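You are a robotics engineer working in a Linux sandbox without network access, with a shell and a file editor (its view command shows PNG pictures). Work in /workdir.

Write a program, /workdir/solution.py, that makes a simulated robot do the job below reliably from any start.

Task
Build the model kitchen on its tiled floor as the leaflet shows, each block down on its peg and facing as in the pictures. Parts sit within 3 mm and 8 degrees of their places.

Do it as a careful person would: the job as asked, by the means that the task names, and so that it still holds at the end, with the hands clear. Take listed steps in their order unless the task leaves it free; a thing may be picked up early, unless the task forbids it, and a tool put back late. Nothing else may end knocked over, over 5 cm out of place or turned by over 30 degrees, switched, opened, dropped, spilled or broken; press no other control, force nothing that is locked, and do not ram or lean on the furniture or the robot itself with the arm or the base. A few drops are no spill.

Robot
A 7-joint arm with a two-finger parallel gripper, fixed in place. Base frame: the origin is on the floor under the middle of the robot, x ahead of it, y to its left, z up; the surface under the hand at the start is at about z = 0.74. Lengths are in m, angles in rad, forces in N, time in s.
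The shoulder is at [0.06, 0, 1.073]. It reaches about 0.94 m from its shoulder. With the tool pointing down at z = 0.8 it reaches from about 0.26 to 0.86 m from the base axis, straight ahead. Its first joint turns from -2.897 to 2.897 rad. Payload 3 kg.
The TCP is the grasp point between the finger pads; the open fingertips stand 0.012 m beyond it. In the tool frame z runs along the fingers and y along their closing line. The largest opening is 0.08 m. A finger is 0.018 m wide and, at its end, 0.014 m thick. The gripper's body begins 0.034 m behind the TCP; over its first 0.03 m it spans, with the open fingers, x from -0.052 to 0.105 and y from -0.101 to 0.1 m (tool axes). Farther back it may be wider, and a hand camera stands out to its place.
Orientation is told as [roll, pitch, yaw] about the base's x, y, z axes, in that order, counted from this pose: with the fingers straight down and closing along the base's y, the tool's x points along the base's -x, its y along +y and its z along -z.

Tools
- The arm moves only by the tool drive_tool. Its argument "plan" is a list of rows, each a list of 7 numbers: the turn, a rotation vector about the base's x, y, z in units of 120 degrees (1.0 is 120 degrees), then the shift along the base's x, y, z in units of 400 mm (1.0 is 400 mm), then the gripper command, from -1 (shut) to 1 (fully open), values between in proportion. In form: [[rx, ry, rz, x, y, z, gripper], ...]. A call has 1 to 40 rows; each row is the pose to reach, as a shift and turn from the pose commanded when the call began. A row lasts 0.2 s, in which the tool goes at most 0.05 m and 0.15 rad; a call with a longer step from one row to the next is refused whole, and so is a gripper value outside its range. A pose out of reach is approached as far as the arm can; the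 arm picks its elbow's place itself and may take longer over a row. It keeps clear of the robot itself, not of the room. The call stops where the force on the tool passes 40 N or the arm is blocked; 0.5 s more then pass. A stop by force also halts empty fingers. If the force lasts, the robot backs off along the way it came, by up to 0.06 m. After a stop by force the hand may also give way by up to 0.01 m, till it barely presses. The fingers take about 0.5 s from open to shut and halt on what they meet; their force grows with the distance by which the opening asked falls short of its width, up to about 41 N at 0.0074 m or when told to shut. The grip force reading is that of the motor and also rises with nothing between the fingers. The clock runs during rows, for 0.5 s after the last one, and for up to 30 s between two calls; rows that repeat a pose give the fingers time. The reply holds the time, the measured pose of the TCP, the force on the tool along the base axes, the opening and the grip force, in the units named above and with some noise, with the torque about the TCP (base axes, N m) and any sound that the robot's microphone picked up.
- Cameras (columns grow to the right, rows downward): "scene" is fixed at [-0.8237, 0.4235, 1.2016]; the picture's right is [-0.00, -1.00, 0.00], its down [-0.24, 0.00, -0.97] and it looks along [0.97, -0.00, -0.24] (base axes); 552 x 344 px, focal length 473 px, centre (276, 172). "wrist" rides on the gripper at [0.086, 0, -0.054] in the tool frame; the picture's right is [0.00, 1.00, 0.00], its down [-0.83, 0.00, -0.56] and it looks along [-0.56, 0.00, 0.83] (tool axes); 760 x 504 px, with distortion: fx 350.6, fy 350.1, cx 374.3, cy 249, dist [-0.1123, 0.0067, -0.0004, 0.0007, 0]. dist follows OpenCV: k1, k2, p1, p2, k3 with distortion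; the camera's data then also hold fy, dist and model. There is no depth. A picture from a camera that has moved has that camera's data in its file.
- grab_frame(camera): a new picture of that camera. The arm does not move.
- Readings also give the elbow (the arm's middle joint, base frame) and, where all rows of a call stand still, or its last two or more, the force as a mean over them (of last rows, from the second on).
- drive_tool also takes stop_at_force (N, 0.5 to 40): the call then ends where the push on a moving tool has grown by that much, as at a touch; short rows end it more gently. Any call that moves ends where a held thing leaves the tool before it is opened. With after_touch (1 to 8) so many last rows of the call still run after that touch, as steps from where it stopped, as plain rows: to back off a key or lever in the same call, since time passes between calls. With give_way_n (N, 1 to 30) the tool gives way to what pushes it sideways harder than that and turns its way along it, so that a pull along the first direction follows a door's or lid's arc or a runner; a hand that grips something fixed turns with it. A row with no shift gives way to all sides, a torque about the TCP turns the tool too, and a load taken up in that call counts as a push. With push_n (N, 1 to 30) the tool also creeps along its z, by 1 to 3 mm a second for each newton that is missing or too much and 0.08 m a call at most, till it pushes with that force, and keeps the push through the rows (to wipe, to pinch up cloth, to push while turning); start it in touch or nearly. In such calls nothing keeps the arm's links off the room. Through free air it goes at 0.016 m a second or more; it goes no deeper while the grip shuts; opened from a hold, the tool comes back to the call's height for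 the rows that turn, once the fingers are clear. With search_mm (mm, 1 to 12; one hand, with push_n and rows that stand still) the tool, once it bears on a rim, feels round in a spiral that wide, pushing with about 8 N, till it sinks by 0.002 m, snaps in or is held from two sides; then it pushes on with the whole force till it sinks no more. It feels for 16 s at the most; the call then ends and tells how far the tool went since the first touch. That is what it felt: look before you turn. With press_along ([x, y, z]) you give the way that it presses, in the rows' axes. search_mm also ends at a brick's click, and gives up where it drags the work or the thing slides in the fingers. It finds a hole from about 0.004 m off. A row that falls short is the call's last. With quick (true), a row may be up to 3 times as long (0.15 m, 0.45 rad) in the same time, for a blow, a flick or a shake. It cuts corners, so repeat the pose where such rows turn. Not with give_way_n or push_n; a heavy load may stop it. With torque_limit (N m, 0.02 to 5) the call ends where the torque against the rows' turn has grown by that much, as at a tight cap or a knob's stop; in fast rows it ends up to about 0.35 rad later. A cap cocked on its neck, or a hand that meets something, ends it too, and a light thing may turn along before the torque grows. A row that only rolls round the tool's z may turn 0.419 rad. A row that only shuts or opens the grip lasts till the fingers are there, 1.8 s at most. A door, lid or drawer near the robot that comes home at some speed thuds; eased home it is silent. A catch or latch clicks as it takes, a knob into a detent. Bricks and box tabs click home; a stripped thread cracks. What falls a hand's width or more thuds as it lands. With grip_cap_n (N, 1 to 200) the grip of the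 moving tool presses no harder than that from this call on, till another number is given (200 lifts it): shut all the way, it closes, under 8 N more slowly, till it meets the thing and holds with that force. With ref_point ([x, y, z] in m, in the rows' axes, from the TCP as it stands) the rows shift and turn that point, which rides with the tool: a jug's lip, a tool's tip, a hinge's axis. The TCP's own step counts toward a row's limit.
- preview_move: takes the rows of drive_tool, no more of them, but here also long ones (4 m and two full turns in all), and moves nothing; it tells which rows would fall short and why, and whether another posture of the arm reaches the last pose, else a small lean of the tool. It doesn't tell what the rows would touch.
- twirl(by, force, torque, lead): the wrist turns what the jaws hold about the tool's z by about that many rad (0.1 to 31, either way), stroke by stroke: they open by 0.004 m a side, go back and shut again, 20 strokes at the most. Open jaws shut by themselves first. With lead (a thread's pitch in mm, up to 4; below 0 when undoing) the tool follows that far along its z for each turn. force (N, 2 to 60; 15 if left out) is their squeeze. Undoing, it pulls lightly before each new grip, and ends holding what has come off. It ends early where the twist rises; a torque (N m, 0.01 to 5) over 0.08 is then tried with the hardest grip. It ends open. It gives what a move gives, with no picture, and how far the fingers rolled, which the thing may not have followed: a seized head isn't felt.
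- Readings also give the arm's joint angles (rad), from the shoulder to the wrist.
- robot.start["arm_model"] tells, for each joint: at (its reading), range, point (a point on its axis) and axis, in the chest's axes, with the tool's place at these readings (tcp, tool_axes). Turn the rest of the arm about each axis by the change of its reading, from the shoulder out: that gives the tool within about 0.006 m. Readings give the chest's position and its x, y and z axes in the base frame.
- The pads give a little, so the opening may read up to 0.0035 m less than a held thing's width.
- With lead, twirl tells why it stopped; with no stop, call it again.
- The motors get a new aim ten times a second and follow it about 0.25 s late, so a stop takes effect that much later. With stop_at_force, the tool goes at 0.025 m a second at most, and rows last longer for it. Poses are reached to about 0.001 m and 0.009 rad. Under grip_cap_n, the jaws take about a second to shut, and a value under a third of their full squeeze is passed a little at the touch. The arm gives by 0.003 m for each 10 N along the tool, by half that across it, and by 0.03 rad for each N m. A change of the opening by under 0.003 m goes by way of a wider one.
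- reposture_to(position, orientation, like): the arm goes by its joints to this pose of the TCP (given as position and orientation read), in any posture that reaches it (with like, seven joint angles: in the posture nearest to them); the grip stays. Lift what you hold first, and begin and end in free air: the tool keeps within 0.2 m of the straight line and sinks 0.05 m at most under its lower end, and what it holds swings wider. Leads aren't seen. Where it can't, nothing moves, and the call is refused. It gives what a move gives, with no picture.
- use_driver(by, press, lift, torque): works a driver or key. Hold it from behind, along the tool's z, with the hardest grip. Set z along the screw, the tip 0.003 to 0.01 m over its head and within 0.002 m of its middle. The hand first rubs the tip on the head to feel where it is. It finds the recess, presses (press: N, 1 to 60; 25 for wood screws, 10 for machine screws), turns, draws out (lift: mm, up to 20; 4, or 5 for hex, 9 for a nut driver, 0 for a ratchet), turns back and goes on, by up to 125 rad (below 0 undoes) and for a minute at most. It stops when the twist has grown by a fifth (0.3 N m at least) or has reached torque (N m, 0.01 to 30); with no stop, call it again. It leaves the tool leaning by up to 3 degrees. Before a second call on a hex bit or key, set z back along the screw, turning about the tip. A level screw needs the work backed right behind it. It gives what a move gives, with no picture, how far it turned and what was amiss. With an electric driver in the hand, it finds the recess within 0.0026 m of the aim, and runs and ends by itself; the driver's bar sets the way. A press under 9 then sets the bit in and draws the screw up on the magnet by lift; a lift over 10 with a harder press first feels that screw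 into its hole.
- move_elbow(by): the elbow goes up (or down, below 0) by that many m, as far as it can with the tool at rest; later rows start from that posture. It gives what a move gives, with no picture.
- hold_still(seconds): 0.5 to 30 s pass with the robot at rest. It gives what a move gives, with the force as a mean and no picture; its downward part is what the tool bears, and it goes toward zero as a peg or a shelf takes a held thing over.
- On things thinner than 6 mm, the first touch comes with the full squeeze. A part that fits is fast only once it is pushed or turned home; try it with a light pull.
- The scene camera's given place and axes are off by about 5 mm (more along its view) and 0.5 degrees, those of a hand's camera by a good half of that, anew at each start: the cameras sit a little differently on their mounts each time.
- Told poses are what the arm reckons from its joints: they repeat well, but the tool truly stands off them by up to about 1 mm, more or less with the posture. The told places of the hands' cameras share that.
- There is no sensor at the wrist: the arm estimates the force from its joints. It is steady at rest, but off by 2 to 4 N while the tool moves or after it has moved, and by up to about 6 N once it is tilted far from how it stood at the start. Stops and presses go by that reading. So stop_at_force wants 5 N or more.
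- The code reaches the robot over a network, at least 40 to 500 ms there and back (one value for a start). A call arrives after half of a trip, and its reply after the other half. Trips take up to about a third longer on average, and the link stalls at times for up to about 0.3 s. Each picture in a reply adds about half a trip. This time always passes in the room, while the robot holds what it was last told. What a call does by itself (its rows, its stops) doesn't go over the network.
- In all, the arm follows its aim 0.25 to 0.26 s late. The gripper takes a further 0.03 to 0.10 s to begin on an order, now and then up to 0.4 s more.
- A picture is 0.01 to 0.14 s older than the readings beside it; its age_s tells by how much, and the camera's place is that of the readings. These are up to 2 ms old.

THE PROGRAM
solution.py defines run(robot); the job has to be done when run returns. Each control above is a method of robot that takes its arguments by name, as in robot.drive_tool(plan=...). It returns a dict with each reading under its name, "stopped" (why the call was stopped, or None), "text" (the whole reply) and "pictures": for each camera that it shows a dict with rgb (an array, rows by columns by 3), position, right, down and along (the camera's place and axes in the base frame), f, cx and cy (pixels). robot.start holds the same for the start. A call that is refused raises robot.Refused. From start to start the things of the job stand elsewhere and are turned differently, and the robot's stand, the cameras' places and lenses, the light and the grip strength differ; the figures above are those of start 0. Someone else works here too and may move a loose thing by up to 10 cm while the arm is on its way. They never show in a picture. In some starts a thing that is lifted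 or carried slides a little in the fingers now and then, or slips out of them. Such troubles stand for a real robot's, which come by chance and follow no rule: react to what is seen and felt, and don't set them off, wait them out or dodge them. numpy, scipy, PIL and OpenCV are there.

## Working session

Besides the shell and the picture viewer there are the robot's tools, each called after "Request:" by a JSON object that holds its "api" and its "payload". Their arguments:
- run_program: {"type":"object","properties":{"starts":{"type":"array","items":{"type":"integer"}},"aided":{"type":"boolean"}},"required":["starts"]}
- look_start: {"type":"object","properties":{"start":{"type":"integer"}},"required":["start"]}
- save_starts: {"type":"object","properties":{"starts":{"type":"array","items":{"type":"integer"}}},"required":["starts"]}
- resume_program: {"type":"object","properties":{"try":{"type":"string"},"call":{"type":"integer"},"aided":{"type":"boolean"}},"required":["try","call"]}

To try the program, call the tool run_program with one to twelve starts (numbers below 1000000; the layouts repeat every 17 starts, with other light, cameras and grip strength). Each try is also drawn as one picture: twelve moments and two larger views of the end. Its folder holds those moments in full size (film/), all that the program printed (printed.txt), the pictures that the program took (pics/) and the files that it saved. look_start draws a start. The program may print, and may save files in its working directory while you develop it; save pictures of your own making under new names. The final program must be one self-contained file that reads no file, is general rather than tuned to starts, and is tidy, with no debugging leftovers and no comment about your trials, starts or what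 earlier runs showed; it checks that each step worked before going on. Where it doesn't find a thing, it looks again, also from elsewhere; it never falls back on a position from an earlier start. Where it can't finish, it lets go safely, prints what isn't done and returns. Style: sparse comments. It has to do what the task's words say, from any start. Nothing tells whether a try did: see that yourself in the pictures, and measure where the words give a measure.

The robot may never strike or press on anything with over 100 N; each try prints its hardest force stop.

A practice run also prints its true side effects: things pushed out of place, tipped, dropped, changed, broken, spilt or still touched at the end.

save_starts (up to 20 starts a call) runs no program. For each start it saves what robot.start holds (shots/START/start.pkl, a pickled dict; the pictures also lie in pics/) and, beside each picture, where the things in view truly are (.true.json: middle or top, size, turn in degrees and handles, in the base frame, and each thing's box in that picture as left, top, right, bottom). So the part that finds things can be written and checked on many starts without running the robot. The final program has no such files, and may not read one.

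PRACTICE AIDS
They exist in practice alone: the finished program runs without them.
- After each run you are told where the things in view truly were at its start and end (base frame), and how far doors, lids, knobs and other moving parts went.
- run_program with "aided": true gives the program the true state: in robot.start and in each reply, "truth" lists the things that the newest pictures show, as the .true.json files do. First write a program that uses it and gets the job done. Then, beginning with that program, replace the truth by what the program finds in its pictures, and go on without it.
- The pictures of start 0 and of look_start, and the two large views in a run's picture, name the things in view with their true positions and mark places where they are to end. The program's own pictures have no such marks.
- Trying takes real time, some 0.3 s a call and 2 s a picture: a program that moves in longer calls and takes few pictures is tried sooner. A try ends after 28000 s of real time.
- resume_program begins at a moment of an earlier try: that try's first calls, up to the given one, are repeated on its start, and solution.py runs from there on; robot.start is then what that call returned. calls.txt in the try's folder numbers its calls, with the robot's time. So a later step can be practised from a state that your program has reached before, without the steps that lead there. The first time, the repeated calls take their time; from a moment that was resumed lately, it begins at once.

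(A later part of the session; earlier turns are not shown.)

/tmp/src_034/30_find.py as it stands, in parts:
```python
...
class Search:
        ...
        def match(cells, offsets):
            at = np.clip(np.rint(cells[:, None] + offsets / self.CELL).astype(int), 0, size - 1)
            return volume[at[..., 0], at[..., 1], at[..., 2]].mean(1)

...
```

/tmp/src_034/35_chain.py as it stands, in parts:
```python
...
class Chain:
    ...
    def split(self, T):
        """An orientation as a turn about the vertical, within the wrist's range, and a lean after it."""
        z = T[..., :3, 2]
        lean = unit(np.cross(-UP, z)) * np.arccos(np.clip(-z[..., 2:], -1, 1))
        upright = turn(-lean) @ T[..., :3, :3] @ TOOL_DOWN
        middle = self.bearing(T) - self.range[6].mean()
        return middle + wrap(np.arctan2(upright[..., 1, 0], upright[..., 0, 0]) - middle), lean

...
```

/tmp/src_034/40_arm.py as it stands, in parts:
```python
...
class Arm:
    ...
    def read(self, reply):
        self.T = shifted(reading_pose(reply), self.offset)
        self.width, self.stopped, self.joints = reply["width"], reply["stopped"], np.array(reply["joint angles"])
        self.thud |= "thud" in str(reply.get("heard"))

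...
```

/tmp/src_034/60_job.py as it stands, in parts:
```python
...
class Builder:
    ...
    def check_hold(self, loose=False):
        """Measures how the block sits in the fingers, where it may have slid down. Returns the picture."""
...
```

View /workdir/pics/a.png

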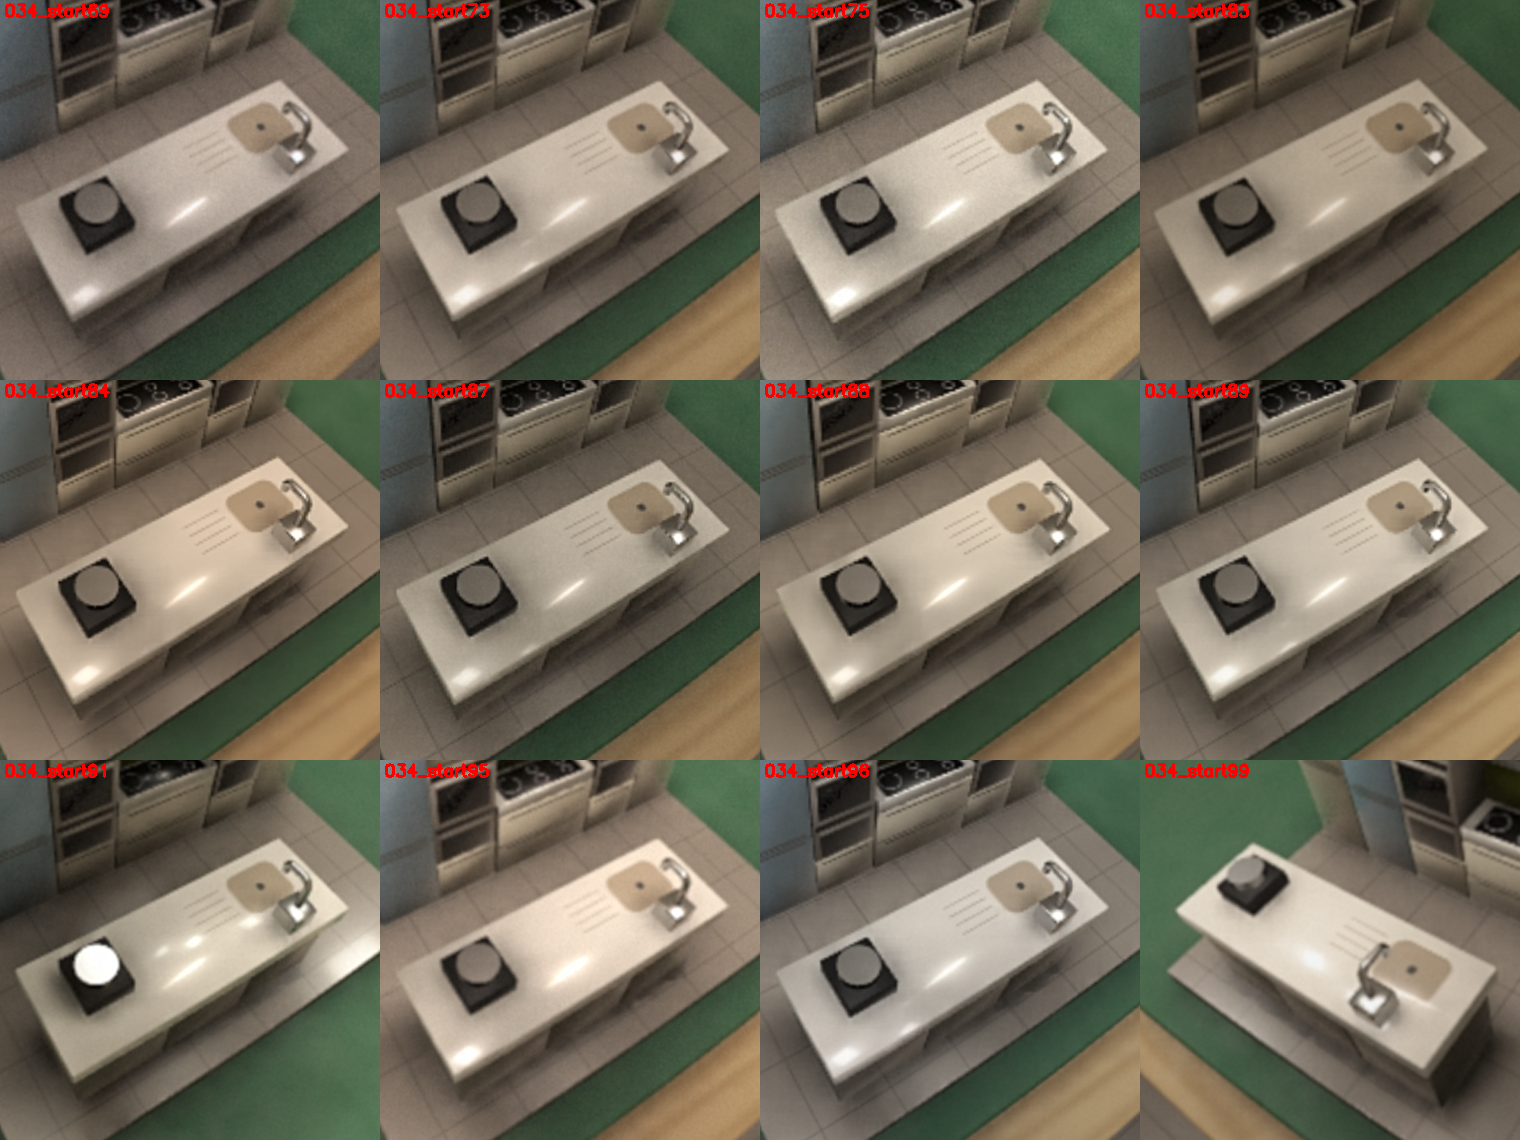

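```bash
cd /workdir; for d in runs/034_*; do echo $d $(grep -E '^# (take|put).*scale' $d/log.txt | tail -2 | cut -c1-150 | tr '\n' ' '); done; tail -60 runs/034_start99/log.txt | cut -c1-170
```

```text
runs/034_start69 # take <scale (432.4,170.5,-10.1 y-122.2 t3.6) riv0> grasp(w26 c0.20 at[ 7. 0. 12.] z[-0.5 0. -0.87] x[-0.9 0. 0.5]) # take <scale (210.7,-39.0,-10.0 y30.6 t0.0) riv0> grasp(w24 c0.42 at[ 0. -0. 9.] z[ 0. 0. -1.] x[ 0. -1. -0.])
runs/034_start73 # take <scale (93.6,212.4,-19.8 y-94.6 t0.9) riv0> grasp(w26 c0.22 at[-9. 0. 11.] z[ 0. 0. -1.] x[1. 0. 0.]) # take <scale (-230.6,40.3,-10.1 y60.5 t0.0) riv0> grasp(w24 c0.42 at[ 0. -0. 9.] z[ 0. 0. -1.] x[ 0. -1. -0.])
runs/034_start75 # take <scale (120.2,171.5,-9.4 y-71.0 t1.8) riv0> grasp(w26 c0.21 at[-10. 0. 11.] z[ 0.26 0. -0.97] x[1. 0. 0.3]) # take <scale (211.2,-28.8,-10.2 y-179.4 t0.0) riv0> grasp(w24 c0.42 at[0. 0. 9.] z[ 0. -0. -1.] x[ 0. 1. -0.])
runs/034_start83 # take <scale (282.8,156.4,-9.5 y-87.6 t2.4) riv0> grasp(w24 c0.31 at[ 0. -1. 11.] z[ 0. -0.26 -0.97] x[ 0. -1. 0.3])
runs/034_start84 # take <scale (230.1,96.2,-10.1 y-30.9 t0.3) riv0> grasp(w24 c0.31 at[ 0. -1. 11.] z[ 0. -0.26 -0.97] x[ 0. -1. 0.3])
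runs/034_start87 # take <scale (67.8,184.7,-9.6 y175.3 t0.7) riv2> grasp(w24 c0.30 at[ 0. -7. 11.] z[ 0. 0.26 -0.97] x[0. 1. 0.3]) # take <scale (-229.6,-49.1,-9.6 y-119.9 t0.7) riv0> grasp(w24 c0.42 at[0. 0. 9.] z[ 0. -0. -1.] x[ 0. 1. -0.])
runs/034_start88 # take <scale (463.5,115.3,-13.6 y-124.6 t19.2) riv0> grasp(w26 c0.30 at[ 3. 0. 11.] z[-0.26 0. -0.97] x[ 1. 0. -0.3]) # take <scale (398.8,50.8,-9.9 y30.5 t0.0) riv0> grasp(w24 c0.42 at[ 0. -0. 9.] z[ 0. 0. -1.] x[ 0. -1. -0.])
runs/034_start89 # take <scale (267.4,212.5,-14.2 y30.9 t18.7) riv0> grasp(w24 c0.30 at[ 0. -7. 11.] z[ 0. 0.26 -0.97] x[ 0. -1. -0.3]) # take <scale (230.1,21.7,-10.0 y59.5 t0.0) riv0> grasp(w24 c0.42 at[ 0. -0. 9.] z[ 0. 0. -1.] x[ 0. -1. -0.])
runs/034_start91 # take <scale (-236.0,-130.0,-9.3 y-104.2 t1.8) riv0> grasp(w24 c0.42 at[ 0. -0. 9.] z[ 0. 0. -1.] x[ 0. -1. -0.])
runs/034_start95 # take <scale (376.8,31.1,-9.6 y-141.4 t0.7) riv0> grasp(w24 c0.42 at[0. 0. 9.] z[ 0. -0. -1.] x[ 0. 1. -0.])
runs/034_start96 # take <scale (321.2,-123.7,-10.9 y-126.0 t33.5) riv0> grasp(w26 c0.22 at[ 0. 0. 12.] z[ 0.5 0. -0.87] x[0.9 0. 0.5]) # take <scale (229.4,-79.3,-10.0 y-120.0 t0.0) riv0> grasp(w24 c0.42 at[0. 0. 9.] z[ 0. -0. -1.] x[ 0. 1. -0.])
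runs/034_start99 # take <scale (362.5,229.4,-19.8 y56.0 t3.1) riv2> grasp(w26 c0.22 at[ 0. 0. 12.] z[ 0.5 0. -0.87] x[0.9 0. 0.5]) # take <scale (-521.4,-70.4,-19.1 y29.8 t0.6) riv0> grasp(w24 c0.42 at[ 0. -0. 9.] z[ 0. 0. -1.] x[ 0. -1. -0.])
  709 pic 181
  710 t=1623 cpu=254 n=0 {'by': 0.3} [0.0559, 0.6881, 0.8062] w 0.08 F [0.8, -1.2, 1.0] q 1.4 0.9 0.2 1.3 0.4 1.2 -2.3  
  711 t=1631 cpu=254 n=34  [0.0042, 0.665, 0.8051] w 0.08 F [1.3, 1.6, 2.6] q 2.4 0.9 -0.8 1.8 0.4 0.6 0.8  
  712 t=1634 cpu=254 n=8  [-0.0055, 0.6626, 0.8057] w 0.08 F [0.6, 0.2, 1.9] q 2.4 0.9 -0.7 1.8 -0.0 0.5 1.5  
  713 pic 182
  714 t=1636 cpu=254 n=0 {'by': 0.3} [-0.0054, 0.6629, 0.8062] w 0.08 F [0.5, 1.0, 2.2] q 2.0 0.7 -0.3 1.8 -0.6 0.6 1.9  
  715 t=1643 cpu=254 n=31  [0.0213, 0.685, 0.8079] w 0.08 F [1.5, -0.5, 2.7] q 1.3 0.9 0.5 1.4 -0.5 1.1 -1.2  
  716 t=1647 cpu=254 n=16  [0.0334, 0.6948, 0.8105] w 0.08 F [-0.3, 0.0, 2.2] q 1.1 1.2 0.7 1.1 -0.5 1.4 -2.5  
  717 pic 183
#     find_small 0.9740 <scale (-521.4,-69.6,-18.9 y123.0 t3.3) riv6>
#     refind_small (-521.4,-70.4,-19.2 y29.5 t0.3) 0.8188
#     orient scale [-0.   0.  11.7 11.7 19.3]
# take <scale (-521.4,-70.4,-19.1 y29.8 t0.6) riv0> grasp(w24 c0.42 at[ 0. -0.  9.] z[ 0.  0. -1.] x[ 0. -1. -0.])
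  718 t=1651 cpu=256 n=0 {'by': 0.3} [0.0334, 0.6955, 0.8111] w 0.08 F [1.2, 0.6, 2.2] q 1.4 1.0 0.3 1.2 -0.1 1.3 -2.7  
  719 t=1658 cpu=257 n=29  [0.0256, 0.6762, 0.8138] w 0.0461 F [2.5, 0.9, 1.3] q 1.9 0.8 -0.3 1.7 0.3 0.8 -0.1  
  720 t=1660 cpu=257 n=5  [0.0247, 0.6751, 0.8142] w 0.0461 F [0.1, 0.4, 2.1] q 1.9 0.8 -0.3 1.7 0.3 0.8 0.1  
  721 pic 184
#     refit (-521.4,-69.6,-20.1 y29.9 t0.0) 0.8823
#     refit (-521.3,-69.9,-19.6 y30.0 t0.0) 0.7807
  722 t=1662 cpu=257 n=1  [0.0252, 0.6749, 0.809] w 0.0461 F [-0.5, 1.5, 1.7] q 1.9 0.8 -0.3 1.7 0.3 0.7 0.1  
  723 t=1665 cpu=257 n=13 {'stop_at_force': 8} [0.0254, 0.6753, 0.7577] w 0.0461 F [0.2, 1.0, 2.4] q 1.9 0.9 -0.3 1.6 0.3 0.7 0.1  
  724 t=1666 cpu=257 n=2 {'stop_at_force': 8} [0.0263, 0.6751, 0.7545] w 0.0461 F [0.5, 0.5, 1.9] q 1.9 0.9 -0.3 1.6 0.3 0.7 0.1  
  725 t=1668 cpu=257 n=1  [0.0262, 0.6752, 0.7543] w 0.0234 F [1.0, -0.4, 2.5] q 1.9 0.9 -0.3 1.6 0.3 0.7 0.1  
  726 t=1669 cpu=257 n=4  [0.0258, 0.675, 0.779] w 0.0234 F [-0.2, -0.2, 3.1] q 1.9 0.8 -0.3 1.7 0.3 0.7 0.1  
  727 pic 185
# check_hold  =>  d [-0.3  0.1  0.3] rot [-0.  -0.1  0. ]
# put (-80.5,-45.5,66.8 y0.0 t0.0) slot
  728 t=1675 cpu=257 n=20  [0.364, 0.391, 0.8584] w 0.0234 F [1.2, 0.8, 1.0] q 1.6 0.3 -0.6 2.4 0.4 0.5 -0.2  
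  729 pic 186
# check_hold  =>  d [-0.5  0.1  0.3] rot [-0.  -0.2 -0. ]
  730 t=1677 cpu=258 n=3 {'stop_at_force': 8} [0.3636, 0.3917, 0.8504] w 0.0234 F [1.5, -0.3, 1.2] q 1.6 0.3 -0.6 2.4 0.4 0.5 -0.2  
  731 t=1678 cpu=258 n=1 {'stop_at_force': 8} [0.3649, 0.3912, 0.8496] w 0.0234 F [0.2, 0.2, 1.4] q 1.6 0.3 -0.6 2.4 0.4 0.5 -0.2  
  732 t=1681 cpu=258 n=16 {'stop_at_force': 7} [0.3651, 0.3912, 0.8412] w 0.0234 F [0.8, 0.1, 2.6] q 1.6 0.3 -0.6 2.4 0.4 0.5 -0.2 stopped in row 8: the force on the tool
# lower (-79.8,-44.5,67.3 y-0.1 t0.3) => 0.0001 (-79.4,-44.4,67.4 y-0.0 t0.5)
  733 t=1682 cpu=258 n=1  [0.3652, 0.3912, 0.8412] w 0.0355 F [1.1, 0.6, 1.6] q 1.6 0.3 -0.6 2.4 0.4 0.5 -0.2  
  734 t=1684 cpu=258 n=6  [0.3655, 0.3915, 0.9014] w 0.0355 F [-0.6, -0.3, 2.4] q 1.6 0.2 -0.7 2.4 0.2 0.6 -0.0  
  735 pic 187
# misfit <scale (-80.5,-45.5,66.8 y0.0 t0.0) riv0>  => (-80.2,-45.7,66.4 y0.1 t0.3) 0.8227 0.0006 
# check_kitchen 
  736 t=1685 cpu=258 n=1  [0.3653, 0.3915, 0.9309] w 0.0355 F [0.4, 0.0, 3.2] q 1.6 0.1 -0.7 2.4 0.1 0.7 0.0  
  737 t=1688 cpu=258 n=9  [0.4242, 0.3379, 0.9802] w 0.08 F [0.5, -1.4, 2.5] q 1.5 -0.0 -0.8 2.4 -0.0 0.8 -0.0  
  738 pic 188
  739 t=1692 cpu=258 n=11  [0.3586, 0.3858, 0.9879] w 0.08 F [0.9, 0.2, 1.9] q 1.5 -0.1 -0.6 2.4 -0.2 0.8 0.8  
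  740 pic 189
  741 t=1697 cpu=258 n=17  [0.4753, 0.2756, 0.9884] w 0.08 F [0.0, 0.7, 2.2] q 1.6 -0.1 -1.1 2.4 -0.0 0.8 -0.8  
  742 pic 190
# misfit <hob (20.5,62.0,57.0 y0.0 t0.0) riv0>  => (20.2,62.7,56.2 y0.7 t3.5) 0.8912 0.0018 
# misfit <hood (20.5,71.0,114.0 y0.0 t0.0) riv0>  => (20.5,71.2,113.8 y-0.2 t0.3) 0.8395 0.0005 
# misfit <cupboard (-36.5,62.0,125.0 y0.0 t0.0) riv0>  => (-36.5,62.0,124.5 y-0.2 t0.4) 0.7642 0.0007 
# misfit <cupboard (77.5,62.0,125.0 y0.0 t0.0) riv0>  => (76.9,61.3,125.2 y-1.0 t0.4) 0.8627 0.0015 
# misfit <fridge (-77.5,62.0,73.5 y0.0 t0.0) riv0>  => (-77.1,61.7,72.5 y0.6 t0.1) 0.7818 0.0013 
# misfit <larder (-118.5,62.0,73.5 y0.0 t0.0) riv0>  => (-119.5,62.9,72.2 y2.3 t0.3) 0.7563 0.0029 
  743 t=1705 cpu=261 n=24  [0.3601, 0.5167, 0.9268] w 0.08 F [1.6, 0.9, 1.6] q 2.0 0.5 -1.0 2.1 0.1 0.7 1.4  
  744 pic 191
# misfit <larder (-118.5,62.0,73.5 y0.0 t0.0) riv0>  => (-118.1,62.0,73.5 y0.6 t0.1) 0.7178 0.0008 
# misfit <larder (118.5,62.0,73.5 y0.0 t0.0) riv0>  => (118.3,62.0,73.2 y0.0 t0.1) 0.7476 0.0005 
# misfit <island top (-30.5,-50.0,56.5 y0.0 t0.0) riv0>  => (-30.5,-50.1,56.4 y-0.1 t0.2) 0.7116 0.0003 
# misfit <tap (16.7,-66.0,67.9 y0.0 t0.0) riv0>  => (16.6,-65.3,68.4 y0.6 t1.5) 0.7048 0.0012 
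# misfit <scale (-80.5,-45.5,66.8 y0.0 t0.0) riv0>  => (-80.3,-45.7,67.1 y-1.0 t0.3) 0.8519 0.0006 
  745 t=1709 cpu=263 n=2  [0.3602, 0.5157, 0.9847] w 0.08 F [1.4, 0.9, 2.1] q 2.1 0.4 -1.0 2.0 0.0 0.9 1.5  
```

View /workdir/runs/034_start99/film.png

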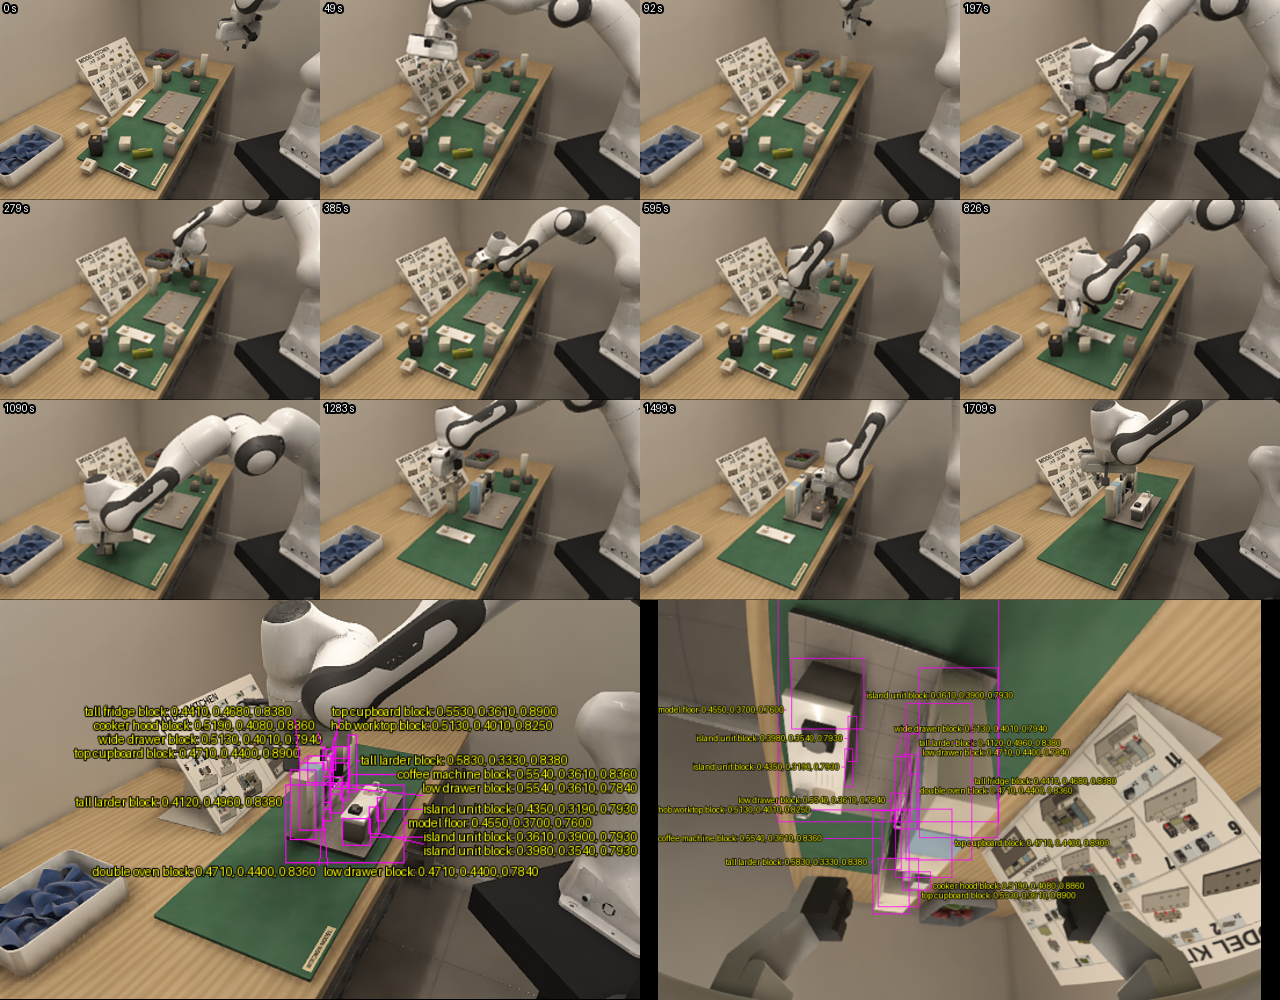

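```bash
cd /workdir; n=$(grep -n 'did not go down' runs/034_start83/log.txt | head -1 | cut -d: -f1); sed -n "$((n-62)),$((n+50))p" runs/034_start83/log.txt | cut -c1-200
```

```text
  443 t=1146 cpu=180 n=9  [0.5026, 0.3608, 0.9081] w 0.0398 F [-1.1, 1.0, -0.8] q 0.2 0.3 0.5 2.1 -0.2 0.7 -1.5  
  444 pic 124
# check_hold  =>  d [-0.6  0.6 -0.4] rot [-0.   0.5 -0.1]
#     locate share [  0.5 176.5]
  445 t=1148 cpu=180 n=3 {'stop_at_force': 8} [0.5031, 0.3612, 0.8989] w 0.0398 F [0.0, 2.3, -0.9] q 0.2 0.3 0.4 2.1 -0.2 0.7 -1.5  
  446 t=1150 cpu=180 n=4 {'stop_at_force': 8} [0.4945, 0.3685, 0.8996] w 0.0398 F [-0.3, 0.5, -3.1] q 0.2 0.3 0.5 2.1 -0.2 0.7 -1.5  
  447 t=1152 cpu=180 n=2  [0.4946, 0.3684, 0.8996] w 0.0398 F [-0.2, 0.2, -2.9] q 0.2 0.3 0.5 2.1 -0.2 0.7 -1.5  
  448 t=1153 cpu=180 n=2  [0.4958, 0.3679, 0.8987] w 0.0398 F [-0.3, 0.4, -1.7] q 0.2 0.3 0.5 2.1 -0.2 0.7 -1.5  
  449 t=1154 cpu=180 n=2  [0.4951, 0.3692, 0.8993] w 0.0398 F [-0.3, 0.2, -1.8] q 0.3 0.3 0.5 2.1 -0.2 0.7 -1.5  
  450 t=1157 cpu=180 n=16 {'stop_at_force': 7} [0.4953, 0.3685, 0.8905] w 0.0398 F [0.0, 0.7, -0.7] q 0.3 0.4 0.5 2.1 -0.2 0.7 -1.5 stopped in row 8: the force on the tool changed by as much as was as
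# lower (118.8,61.3,73.6 y-0.0 t0.0) => 0.0001 (119.3,62.1,73.8 y0.3 t0.2)
  451 t=1158 cpu=180 n=1  [0.4953, 0.3685, 0.8906] w 0.0518 F [-0.2, 1.2, -0.1] q 0.3 0.4 0.5 2.1 -0.2 0.7 -1.5  
  452 t=1160 cpu=180 n=6  [0.495, 0.3684, 0.9508] w 0.0518 F [0.1, 0.8, -0.5] q 0.2 0.2 0.5 2.1 -0.1 0.8 -1.6  
  453 pic 125
#     locate share [  0.51 188.5 ]
# misfit <larder (118.5,62.0,73.5 y-0.0 t0.0) riv0>  => (117.8,62.3,73.4 y0.4 t0.3) 0.7712 0.0012 
# inspect <island unit (228.5,-91.5,10.5 y66.0 t0.5) riv1>
  454 t=1165 cpu=180 n=13  [0.479, 0.1675, 0.8412] w 0.0798 F [1.5, 1.9, -0.2] q -0.1 0.3 0.4 2.4 0.3 0.7 -2.3  
  455 pic 126
#     refit (227.5,-91.9,10.6 y65.9 t0.1) 0.7752
#     refit (227.9,-91.7,10.8 y66.2 t0.0) 0.7492
#     orient island unit [-0.  12.3 41.1 41.7 83.4]
# take <island unit (228.0,-91.7,10.8 y66.2 t0.2) riv0> grasp(w50 c1.00 at[ 0. -0.  3.] z[ 0.  0. -1.] x[ 0. -1. -0.])
  456 t=1170 cpu=182 n=12  [0.463, 0.1836, 0.8396] w 0.0718 F [-0.1, 0.5, -1.1] q 0.2 0.2 0.3 2.6 -0.1 0.4 -1.4  
  457 pic 127
#     refit (227.8,-91.7,10.2 y66.0 t0.0) 0.7542
#     refit (228.0,-91.8,10.8 y66.2 t0.0) 0.7432
  458 t=1172 cpu=182 n=1  [0.4627, 0.1828, 0.8333] w 0.0718 F [-0.4, 0.9, -0.1] q 0.2 0.2 0.2 2.6 -0.1 0.4 -1.4  
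  459 t=1176 cpu=182 n=13 {'stop_at_force': 8} [0.4629, 0.1835, 0.7832] w 0.0718 F [-0.6, 0.7, 0.1] q 0.2 0.3 0.2 2.6 -0.2 0.3 -1.3  
  460 t=1177 cpu=182 n=3 {'stop_at_force': 8} [0.4624, 0.1837, 0.7785] w 0.0718 F [-0.4, 1.4, -0.2] q 0.2 0.4 0.2 2.6 -0.2 0.2 -1.3  
  461 t=1179 cpu=182 n=1  [0.4624, 0.1834, 0.7786] w 0.0497 F [-0.1, 0.9, -1.0] q 0.2 0.4 0.2 2.6 -0.3 0.2 -1.3  
  462 t=1181 cpu=182 n=4  [0.4617, 0.183, 0.8036] w 0.0497 F [0.1, -0.3, -2.2] q 0.2 0.3 0.2 2.6 -0.2 0.3 -1.4  
  463 pic 128
# creep [0.2 0.6 0.3]
# check_hold  =>  d [-0.   0.5 -0.2] rot [0.  0.1 0. ]
# put (-81.5,-50.0,25.5 y-0.0 t0.0) slot
  464 t=1186 cpu=182 n=16  [0.2742, 0.4311, 0.8178] w 0.0495 F [2.1, -5.4, 16.4] q 0.9 0.3 0.2 2.5 -0.1 0.4 0.4  
  465 pic 129
# creep [-0.2  0.6 -0.1]
# check_hold  =>  d [18.5  0.1 14.5] rot [ 0.  23.7  0.1]
  466 t=1198 cpu=185 n=36 {'stop_at_force': 8} [0.2648, 0.4243, 0.8187] w 0.0495 F [-4.7, -3.3, 4.5] q 1.8 0.4 -0.7 2.7 -0.5 -0.2 0.9  
  467 t=1200 cpu=185 n=7 {'stop_at_force': 8} [0.2796, 0.4381, 0.8231] w 0.0497 F [-4.2, -4.2, 0.9] q 1.7 0.4 -0.7 2.6 -0.5 -0.2 0.9  
  468 t=1202 cpu=185 n=16 {'stop_at_force': 7} [0.2817, 0.4393, 0.8234] w 0.0497 F [-1.6, -0.1, -0.9] q 1.7 0.4 -0.7 2.6 -0.5 -0.2 0.9 stopped in row 1: the force on the tool changed by as much as was
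# lower (-81.6,-49.9,26.0 y0.0 t0.4) => 0.0087 (-81.0,-47.4,34.7 y0.2 t1.1)
  469 t=1203 cpu=185 n=3  [0.2801, 0.4369, 0.8327] w 0.0497 F [-0.3, 0.8, -0.2] q 1.8 0.4 -0.7 2.6 -0.5 -0.2 0.9  
  470 pic 130
# check_hold  =>  d [24.7  0.5  5.6] rot [ 0.2 58.7  0. ]
  471 t=1213 cpu=189 n=40 {'stop_at_force': 8} [0.276, 0.4342, 0.8305] w 0.0497 F [-0.6, -0.6, 0.3] q 2.0 0.6 -0.8 2.7 -0.0 -0.6 0.7  
  472 t=1215 cpu=189 n=30 {'stop_at_force': 8} [0.2758, 0.4357, 0.8331] w 0.0497 F [-0.6, 0.2, -1.4] q 2.0 0.6 -0.8 2.7 -0.0 -0.6 0.7  
# lower (-81.4,-49.8,25.8 y-0.1 t0.1) => 0.0167 (-82.8,-58.4,45.8 y-0.4 t19.6)
  473 t=1217 cpu=189 n=20  [0.2757, 0.4357, 0.842] w 0.0497 F [-0.2, -0.9, -1.4] q 2.1 0.6 -0.8 2.7 0.0 -0.6 0.7  
  474 pic 131
# check_hold  =>  d [24.6  0.4  5.6] rot [ 0.3 58.8 -0.1]
  475 t=1219 cpu=189 n=28 {'stop_at_force': 8} [0.275, 0.4358, 0.8438] w 0.0497 F [-0.6, 0.5, -1.1] q 2.1 0.6 -0.8 2.7 0.0 -0.6 0.7  
  476 t=1220 cpu=189 n=27 {'stop_at_force': 8} [0.2751, 0.436, 0.8452] w 0.0497 F [-1.1, 0.0, -1.1] q 2.2 0.6 -0.9 2.7 -0.1 -0.6 0.8  
# lower (-81.6,-49.6,25.6 y-0.2 t0.1) => 0.0290 (-83.6,-57.8,57.4 y-1.1 t17.6)
  477 t=1222 cpu=189 n=18  [0.2752, 0.4365, 0.8546] w 0.0497 F [-0.5, 0.1, -0.5] q 2.2 0.6 -1.0 2.7 -0.0 -0.6 0.8  
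  478 pic 132
# check_hold  =>  d [24.6  0.4  5.6] rot [ 0.3 58.8 -0.1]
  479 t=1224 cpu=189 n=25 {'stop_at_force': 8} [0.2737, 0.4367, 0.8555] w 0.0497 F [-1.2, -0.9, 1.1] q 2.2 0.6 -1.0 2.7 -0.1 -0.6 0.8  
  480 t=1226 cpu=189 n=24 {'stop_at_force': 8} [0.2735, 0.4367, 0.8553] w 0.0497 F [-1.7, 1.0, -0.3] q 2.2 0.6 -1.0 2.7 -0.0 -0.6 0.8  
# lower (-81.8,-49.5,25.8 y-0.2 t0.1) => 0.0389 (-85.0,-57.8,67.1 y-1.3 t15.9)
# !! put the island unit did not go down
  481 t=1228 cpu=189 n=6 {'stop_at_force': 8} [0.2738, 0.437, 0.8861] w 0.0497 F [-1.1, 0.2, -0.2] q 2.3 0.5 -1.1 2.8 0.0 -0.5 0.7  
# set_down 
  482 pic 133
# check_hold  =>  d [24.7  0.4  5.6] rot [ 0.3 58.8 -0.1]
# put (-221.4,-59.7,8.0 y30.0 t90.0) None 0.0150
  483 t=1234 cpu=192 n=0 {'by': 0.3} [0.2735, 0.4373, 0.8861] w 0.0497 F [-1.4, 0.7, -1.2] q 2.0 0.4 -0.7 2.7 0.5 -0.5 0.2  
  484 t=1236 cpu=192 n=4  [0.2734, 0.437, 1.0424] w 0.0497 F [-0.2, 0.8, -1.1] q 2.5 -0.1 -1.0 2.4 1.8 -0.6 -1.4  
# go_by_joints 2.4870 0.4000 -0.9980 1.5000 0 1.4232 -1.3610 => None 
# go_by_joints 1.4890 0.4000 0 1.5000 0 1.2400 -1.3610 => None 
  485 t=1241 cpu=192 n=13  [0.2543, 0.4585, 1.0103] w 0.0497 F [-0.9, 0.6, -1.5] q 2.1 0.2 -0.8 2.0 2.9 -0.6 -2.5  
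# !! travel the arm did not get where it was sent
  486 t=1242 cpu=192 n=6 {'stop_at_force': 8} [0.2551, 0.4573, 1.0178] w 0.0497 F [-0.8, 0.7, -1.7] q 2.1 0.2 -0.9 2.0 2.8 -0.6 -2.5  
  487 t=1244 cpu=192 n=5 {'stop_at_force': 8} [0.2547, 0.4564, 1.0206] w 0.0497 F [-0.1, -0.3, -0.4] q 2.2 0.2 -0.9 2.0 2.9 -0.6 -2.5  
# set_down 
  488 pic 134
# check_hold  =>  d [24.5  0.5  5.7] rot [ 0.3 58.7 -0.1]
# put (-221.4,-59.7,8.0 y60.0 t90.0) None 0.0150
  489 t=1248 cpu=195 n=1  [0.255, 0.4563, 1.0258] w 0.0497 F [0.6, -0.2, -1.2] q 2.2 0.2 -1.0 2.0 2.8 -0.6 -2.5  
  490 t=1251 cpu=195 n=0 {'position': [0.3057532510777877, 0.6154697000517946, 1.1453696337357626], 'orientation': [-0.8203819442405524, -0.8058437654018432, 2.094459094120916], 'like': [2.25, 0.253, 
  491 t=1253 cpu=195 n=0 {'position': [0.20995789610328508, 0.7189908377108263, 1.2173667606357923], 'orientation': [-1.0287504241968053, -0.384292220618925, 3.0018925592103196], 'like': [2.25, 0.302,
  492 t=1255 cpu=195 n=0 {'position': [0.13204384272340383, 0.7086288353592327, 1.183434351440269], 'orientation': [-0.5389730046497667, 0.02192935755444947, -2.766605955890346], 'like': [2.25, 0.351,
  493 t=1257 cpu=195 n=0 {'position': [0.18242910789021333, 0.6223568113303625, 1.1658624692824429], 'orientation': [0.26218677465020845, 0.1945896752442835, -2.4604524977158473], 'like': [2.25, 0.4, 
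# go_by_joints 2.2500 0.4000 -0.9620 1.5000 0 1.4112 -2.4710 => None 
  494 t=1260 cpu=195 n=0 {'position': [0.21752986096079982, 0.6399391135502492, 1.1017413631815989], 'orientation': [0.16727060940613003, 0.08150460503995682, -2.4858576646057893], 'like': [1.74949999
  495 t=1262 cpu=195 n=0 {'position': [0.24900721936945064, 0.6506532229027028, 1.0791238581980682], 'orientation': [-0.0010324049613086306, 0.0012314275943647868, -2.5241713572897337], 'like': [1.288
# go_by_joints 1.2880 0.4000 0 1.5000 0 1.2400 -2.4710 => None 
  496 t=1268 cpu=195 n=27  [0.1605, 0.5483, 0.7854] w 0.0 F [-0.3, 0.3, -1.3] q 1.7 0.8 -0.2 1.7 -0.0 1.2 -0.4  
# !! check_hold the island unit slipped out of the fingers
  497 t=1270 cpu=195 n=6 {'stop_at_force': 8} [0.1605, 0.5482, 0.8151] w 0.0 F [-1.0, -0.3, -2.3] q 1.7 0.7 -0.2 1.7 -0.1 1.2 -0.4  
# recover 
  498 t=1272 cpu=195 n=3  [0.1608, 0.5477, 0.9353] w 0.0 F [-1.9, 0.8, -1.9] q 1.7 0.5 -0.3 1.7 -0.1 1.4 -0.4  
  499 t=1279 cpu=195 n=29  [0.1206, 0.5977, 0.9848] w 0.08 F [0.6, 0.8, -1.2] q 1.8 0.4 -0.5 1.8 0.4 1.3 1.5  
  500 pic 135
  501 t=1284 cpu=195 n=17  [0.0904, 0.5091, 0.9839] w 0.08 F [-0.2, 2.0, -1.1] q 1.9 0.1 -0.4 2.1 0.0 1.1 0.8  
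  502 pic 136
  503 t=1288 cpu=196 n=10  [0.1517, 0.4477, 0.9837] w 0.08 F [0.8, 1.0, -0.4] q 1.9 -0.1 -0.5 2.4 0.2 0.9 0.3  
  504 pic 137
  505 t=1293 cpu=196 n=16  [0.2408, 0.4777, 0.9841] w 0.08 F [-0.8, 1.5, -0.1] q 1.7 0.2 -0.6 2.1 0.2 1.2 -0.8  
  506 pic 138
  507 t=1299 cpu=196 n=20  [0.2306, 0.5875, 0.9746] w 0.08 F [1.0, 3.1, -1.1] q 1.5 0.9 -0.5 1.0 0.6 2.1 0.2  
  508 pic 139
# creep [-0.5  0.3  0.4]
# update  [-0.46050572 -0.24      ] [0.01949428 0.14028197] => None missing []
# <island unit (202.3,214.8,7.5 y148.3 t13.2) riv1>
# <island unit (384.5,-13.0,10.5 y108.6 t0.5) riv1>
# <scale (282.5,156.7,-9.4 y-86.4 t1.6) riv6>
# <tap (476.4,150.5,-18.5 y-63.3 t1.1) riv23>
# <island top (567.7,-79.7,-19.5 y-0.2 t0.0) riv0>
# <island unit (-241.1,12.7,8.0 y150.1 t90.4) riv3>
# recover 
```

```bash
cd /workdir; cat > /tmp/sl.py <<'EOF'
import glob,re,numpy as np
tot=0
for f in sorted(glob.glob('runs/03[34]_*/log.txt')):
    L=open(f).read().split('\n'); last=None; prev=None; name=None; F=None
    for i,l in enumerate(L):
        if l.startswith('# take'): name=l[8:].split('(')[0]; prev=np.zeros(6); phase='lift'; g=re.search(r'grasp\((.*?) at',l).group(1)
        if l.startswith('# put'): phase='carry'; tot+=1
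        m=re.search(r'F \[(.*?)\]',l)
        if m: F=np.array(eval(m.group(1)))
        m=re.match(r'# check_hold.*d \[(.*?)\] rot \[(.*?)\]',l)
        if m and prev is not None:
            v=np.array([float(x) for x in (m.group(1)+' '+m.group(2)).split()]); d=v-prev; prev=v
            if np.linalg.norm(d[:3])>3.5 or np.linalg.norm(d[3:])>7: print(f[5:16],phase,name,g,np.round(d),'F',np.round(np.linalg.norm(F)))
print(tot)
EOF
python3 /tmp/sl.py
```

```text
033_start68 carry island top  w54 c0.42 [0. 0. 4. 0. 4. 0.] F 2.0
033_start68 lift low drawer  w40 c1.00 [ 5.  1. 20. -0.  1.  0.] F 2.0
033_start70 lift wide drawer  w40 c1.00 [ 0.  0. 25.  0. -0.  0.] F 2.0
033_start70 carry island top  w54 c0.50 [-0.  0.  4.  0.  3. -0.] F 4.0
033_start72 carry wide drawer  w40 c1.00 [-14.  -0.  13.   0.   7.  -0.] F 2.0
033_start72 carry hob  w72 c0.33 [ 0.  0.  4.  0.  1. -0.] F 1.0
033_start72 lift larder  w40 c0.83 [-10.   0.  15.  -0.  -6.   0.] F 1.0
033_start72 carry larder  w40 c1.00 [26. -0.  5.  0. -2. -0.] F 1.0
033_start72 lift tap  w14 c0.16 [-3.  1. -2.  0. -6. -0.] F 2.0
033_start72 carry tap  w14 c0.16 [-2.  0.  3.  0.  2.  0.] F 2.0
033_start72 carry tap  w14 c0.16 [-6.  0.  8.  0. -0. -0.] F 1.0
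033_start74 carry low drawer  w40 c1.00 [-8. -0. 19.  0. -0. -0.] F 12.0
033_start74 carry hob  w40 c0.33 [-0.  0.  5.  0.  0.  0.] F 2.0
033_start74 lift larder  w40 c0.94 [-8.  0. 14.  0.  1.  0.] F 3.0
033_start74 carry island unit  w50 c1.00 [14.  0. 21.  0.  8.  0.] F 2.0
033_start76 carry splashback  w72 c0.47 [-2.  0.  4. -0. -2.  0.] F 1.0
033_start79 lift hood  w22 c1.00 [-1. -0. 12.  0.  1. -0.] F 3.0
034_start69 carry island top  w54 c0.50 [ 0.  0.  5.  0.  5. -0.] F 2.0
034_start83 lift oven  w40 c0.53 [ 8.  0. 12.  0. -0.  0.] F 1.0
034_start83 carry island unit  w50 c1.00 [18. -0. 15.  0. 24.  0.] F 17.0
034_start83 carry island unit  w50 c1.00 [ 6.  0. -9.  0. 35. -0.] F 1.0
034_start84 carry hob  w40 c0.33 [-0.  0.  4.  0. -0.  0.] F 1.0
034_start84 carry hood  w58 c0.48 [-4.  0.  2.  0. -4.  0.] F 3.0
034_start84 lift cupboard  w40 c1.00 [-7. -0. 25.  0.  2. -0.] F 2.0
034_start84 carry island top  w54 c0.50 [ 0. -0.  5.  0.  5. -0.] F 2.0
034_start84 lift tap  w14 c0.33 [-4.  0.  1. -0. -2. -0.] F 2.0
034_start89 lift tap  w14 c0.16 [-5. -0.  4.  0.  3. -0.] F 2.0
034_start95 lift splashback  w72 c0.33 [-4. -0.  5. -0.  7. -0.] F 2.0
034_start95 lift tap  w14 c0.27 [-4.  1.  1.  0. -4.  0.] F 1.0
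034_start95 lift tap  w14 c0.09 [-4. -1.  2.  0.  2. -0.] F 1.0
657
```

```bash
cd /workdir; cat > /tmp/fo.py <<'EOF'
import glob,re,numpy as np
for f in sorted(glob.glob('runs/034_*/log.txt')):
    L=open(f).read().split('\n'); ctx=''
    for i,l in enumerate(L):
        if re.match(r'# (take|put|inspect|recover|set_down)',l): ctx=l[:70]
        m=re.search(r'F \[(.*?)\]',l)
        if m and np.linalg.norm(eval(m.group(1)))>9.5: print(f[5:16],ctx,'|',l[:140])
EOF
python3 /tmp/fo.py; grep -E '^# (!!|take|put|set_down|recover)' runs/034_start95/log.txt | cut -c1-150 | head -120
```

```text
034_start83 # put (-81.5,-50.0,25.5 y-0.0 t0.0) slot |   464 t=1186 cpu=182 n=16  [0.2742, 0.4311, 0.8178] w 0.0495 F [2.1, -5.4, 16.4] q 0.9 0.3 0.2 2.5 -0.1 0.4 0.4  
# take <island top (0.1,157.9,-9.2 y0.1 t0.2) riv0> grasp(w54 c0.42 at[ 0.  0. 10.] z[ 0.  0. -1.] x[1. 0. 0.])
# put (-330.4,-20.4,-9.5 y-150.0 t0.0) None
# !! travel the island top slipped out of the fingers
# recover 
# take <larder (276.1,117.8,59.1 y89.8 t0.1) riv0> grasp(w40 c1.00 at[-0.  0. 46.] z[ 0.  0. -1.] x[-1.  0. -0.])
# put (59.3,160.3,58.5 y-120.0 t0.0) None
# take <fridge (314.2,198.4,58.8 y-109.5 t0.1) riv0> grasp(w40 c1.00 at[ 0.  0. 50.] z[-0.26  0.   -0.97] x[-1.   0.   0.3])
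# put (-80.7,160.1,58.5 y150.0 t0.0) None
# take <tap (362.3,223.2,-19.2 y-66.8 t1.8) riv0> grasp(w4 c0.40 H at[ 0.  1. 28.] z[ 0.    0.5  -0.87] x[0.  0.9 0.5])
# put (169.7,-79.5,-9.1 y120.0 t0.0) None
# take <wide drawer (-206.0,-115.9,11.4 y34.3 t0.3) riv0> grasp(w72 c1.00 at[ 0. -0.  3.] z[ 0.  0. -1.] x[ 0. -1. -0.])
# put (20.5,62.0,26.0 y0.0 t0.0) slot
# take <fridge (-80.9,160.7,58.3 y150.0 t0.0) riv0> grasp(w40 c1.00 at[ 0. -0. 46.] z[ 0.  0. -1.] x[ 0. -1. -0.])
# put (-260.7,139.8,58.5 y180.0 t0.0) None
# take <low drawer (-188.5,139.3,1.7 y-94.0 t0.4) riv0> grasp(w40 c0.89 at[ 0. 12.  9.] z[ 0. -0. -1.] x[ 0.  1. -0.])
# put (99.6,-19.6,16.5 y150.0 t0.0) None
# take <low drawer (99.3,-19.8,16.4 y149.9 t0.0) riv0> grasp(w40 c0.89 at[-12.   0.   3.] z[ 0.  0. -1.] x[-1.  0. -0.])
# put (-36.5,62.0,16.5 y0.0 t0.0) slot
# take <low drawer (-432.6,43.6,1.8 y-150.1 t0.3) riv0> grasp(w40 c0.79 at[16.  0. 11.] z[-0.5   0.   -0.87] x[-0.9  0.   0.5])
# put (77.5,62.0,16.5 y0.0 t0.0) slot
# take <hob (-318.9,61.6,-9.8 y-145.7 t1.2) riv0> grasp(w40 c0.42 at[16.  0.  9.] z[ 0.  0. -1.] x[1. 0. 0.])
# put (-390.6,79.5,-10.0 y-30.0 t0.0) None
# take <hob (-390.2,79.5,-9.9 y-30.2 t0.0) riv0> grasp(w72 c0.42 at[ 0. -0.  9.] z[ 0.  0. -1.] x[ 0. -1. -0.])
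# put (20.5,62.0,57.0 y0.0 t0.0) slot
# take <splashback (-438.7,-75.3,2.3 y-32.1 t1.1) riv0> grasp(w14 c1.00 at[-19.   0.   5.] z[ 0.26  0.   -0.97] x[1.  0.  0.3])
# put (20.5,75.0,79.0 y0.0 t0.0) slot
# !! travel the splashback slipped out of the fingers
# recover 
# !! track the splashback is not where it was
# recover 
# take <splashback (-230.8,-69.7,-7.8 y135.3 t89.9) riv0> grasp(w72 c0.58 at[0. 8. 0.] z[ 0. -1.  0.] x[0. 0. 1.])
# !! watch the cupboard is no longer where it was
# recover 
# take <splashback (-230.8,-69.6,-8.0 y135.2 t90.0) riv0> grasp(w72 c0.58 at[0. 8. 0.] z[ 0. -1.  0.] x[0. 0. 1.])
# put (-600.3,-80.9,-18.0 y-0.0 t90.0) None
# take <splashback (-600.7,-80.8,-18.5 y-0.2 t90.0) riv0> grasp(w72 c0.33 at[ 0. 10. 16.] z[ 0.   -0.87 -0.5 ] x[ 0.  -0.5  0.9])
# !! take the splashback slid too far in the fingers
# take <splashback (-601.6,-79.6,-18.2 y-0.5 t90.0) riv0> grasp(w72 c0.33 at[ 0. 10. 16.] z[ 0.   -0.87 -0.5 ] x[ 0.  -0.5  0.9])
# put (-500.3,-70.7,-8.0 y150.0 t0.0) None
# take <splashback (-500.4,-69.9,-8.4 y149.8 t0.0) riv0> grasp(w14 c1.00 at[19.  0.  5.] z[-0.26  0.   -0.97] x[-1.   0.   0.3])
# put (20.5,75.0,79.0 y180.0 t0.0) slot
# take <hood (-459.2,177.0,0.8 y44.1 t17.2) riv0> grasp(w58 c1.00 at[ 0. -1.  6.] z[ 0.    0.26 -0.97] x[ 0.  -1.  -0.3])
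# put (20.5,71.0,114.0 y0.0 t0.0) slot
# take <oven (-260.9,223.7,9.7 y-81.6 t0.2) riv0> grasp(w40 c0.89 at[-12.   0.  24.] z[ 0.  0. -1.] x[-1.  0. -0.])
# put (-36.5,62.0,68.0 y0.0 t0.0) slot
# take <coffee machine (-383.2,250.5,10.2 y-143.0 t0.2) riv0> grasp(w40 c0.92 at[ 5.  0. 30.] z[-0.71  0.   -0.71] x[ 0.7  0.  -0.7])
# put (77.5,62.0,68.0 y0.0 t0.0) slot
# take <cupboard (-201.4,-4.2,7.4 y-118.5 t0.3) riv0> grasp(w40 c1.00 at[ 4.  0. -4.] z[ 0.  0. -1.] x[-1.  0. -0.])
# put (-36.5,62.0,125.0 y0.0 t0.0) slot
# !! track the cupboard is not where it was
# recover 
# take <cupboard (-156.0,213.5,3.9 y-167.7 t18.9) riv1> grasp(w40 c0.95 at[  0. -11.   7.] z[ 0.   -0.26 -0.97] x[ 0.   1.  -0.3])
# put (-210.3,-70.1,7.0 y-0.0 t0.0) None
# take <cupboard (-210.8,-70.3,7.5 y-0.9 t0.2) riv0> grasp(w40 c1.00 at[ 0.  0. -4.] z[ 0.  0. -1.] x[1. 0. 0.])
# put (77.5,62.0,125.0 y0.0 t0.0) slot
# take <fridge (-260.2,140.3,58.8 y-179.8 t0.1) riv0> grasp(w40 c1.00 at[-0.  0. 52.] z[ 0.  0. -1.] x[-1.  0. -0.])
# put (-77.5,62.0,73.5 y0.0 t0.0) slot
# take <larder (58.9,160.4,58.4 y-119.6 t0.1) riv0> grasp(w40 c1.00 at[-0.  0. 52.] z[ 0.  0. -1.] x[-1.  0. -0.])
# put (-118.5,62.0,73.5 y0.0 t0.0) slot
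# take <larder (162.5,272.9,47.8 y2.4 t32.3) riv0> grasp(w40 c0.99 at[  0. -12.  43.] z[ 0.    0.71 -0.71] x[ 0.  -0.7 -0.7])
# put (179.3,160.6,58.5 y60.0 t0.0) None
# take <larder (179.7,160.9,58.8 y60.6 t0.1) riv0> grasp(w40 c1.00 at[ 0.  0. 52.] z[ 0.  0. -1.] x[1. 0. 0.])
# put (118.5,62.0,73.5 y0.0 t0.0) slot
# take <island unit (212.7,30.1,10.8 y43.5 t0.1) riv0> grasp(w50 c1.00 at[ 0. -0.  9.] z[ 0.  0. -1.] x[ 0. -1. -0.])
# put (-81.5,-50.0,25.5 y0.0 t0.0) slot
# take <island unit (414.0,-57.3,10.8 y138.2 t0.3) riv0> grasp(w50 c1.00 at[ 0. -0.  3.] z[ 0.  0. -1.] x[ 0. -1. -0.])
# put (69.7,-49.6,25.5 y-30.0 t0.0) None
# take <island unit (69.5,-49.2,25.2 y-30.0 t0.0) riv0> grasp(w14 c0.19 P at[ 0. -0. 38.] z[ 0.  0. -1.] x[ 0. -1. -0.])
# put (-30.5,-50.0,25.5 y0.0 t0.0) slot
# take <island unit (467.2,102.2,6.6 y-88.0 t18.0) riv0> grasp(w50 c1.00 at[ 0. -3.  5.] z[ 0.    0.5  -0.87] x[0.  0.9 0.5])
# put (279.6,-19.3,10.5 y30.0 t0.0) None
# take <island unit (279.8,-18.8,10.1 y29.9 t0.0) riv0> grasp(w46 c1.00 at[0. 0. 9.] z[ 0.  0. -1.] x[1. 0. 0.])
# put (20.5,-50.0,25.5 y0.0 t0.0) slot
# take <island top (-288.2,0.7,-9.2 y-131.7 t0.1) riv0> grasp(w54 c0.50 at[53.  0.  8.] z[ 0.  0. -1.] x[1. 0. 0.])
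# put (-30.5,-50.0,56.5 y0.0 t0.0) slot
# take <tap (168.2,-80.1,-9.1 y119.9 t0.0) riv0> grasp(w14 c0.32 at[ 0. -0. 10.] z[ 0.  0. -1.] x[ 0. -1. -0.])
# put (16.7,-66.0,67.9 y0.0 t0.0) slot
# !! travel the tap slipped out of the fingers
# recover 
# take <tap (156.1,-67.3,-8.0 y108.3 t90.6) riv0> grasp(w14 c0.27 at[-10.   0.   7.] z[ 0.71  0.   -0.71] x[-0.7  0.  -0.7])
# put (279.7,-79.3,-7.2 y150.0 t18.4) None
# !! travel the tap slipped out of the fingers
# recover 
# take <tap (215.0,-57.8,-6.6 y-79.0 t104.8) riv0> grasp(w14 c0.39 at[-8.  0. -3.] z[1. 0. 0.] x[ 0.  0. -1.])
# put (429.7,-79.0,-8.0 y28.9 t90.0) None
# take <tap (429.6,-77.9,-8.0 y-110.4 t90.0) riv0> grasp(w14 c0.09 at[-10.   0.  12.] z[ 0.5   0.   -0.87] x[-0.9  0.  -0.5])
# put (429.7,-79.0,-9.1 y120.0 t0.0) None
# take <tap (430.9,-80.1,-9.0 y120.4 t0.0) riv0> grasp(w14 c0.32 at[ 0. -0. 10.] z[ 0.  0. -1.] x[ 0. -1. -0.])
# put (16.7,-66.0,67.9 y0.0 t0.0) slot
# take <scale (376.8,31.1,-9.6 y-141.4 t0.7) riv0> grasp(w24 c0.42 at[0. 0. 9.] z[ 0. -0. -1.] x[ 0.  1. -0.])
# put (-80.5,-45.5,66.8 y180.0 t0.0) slot
```

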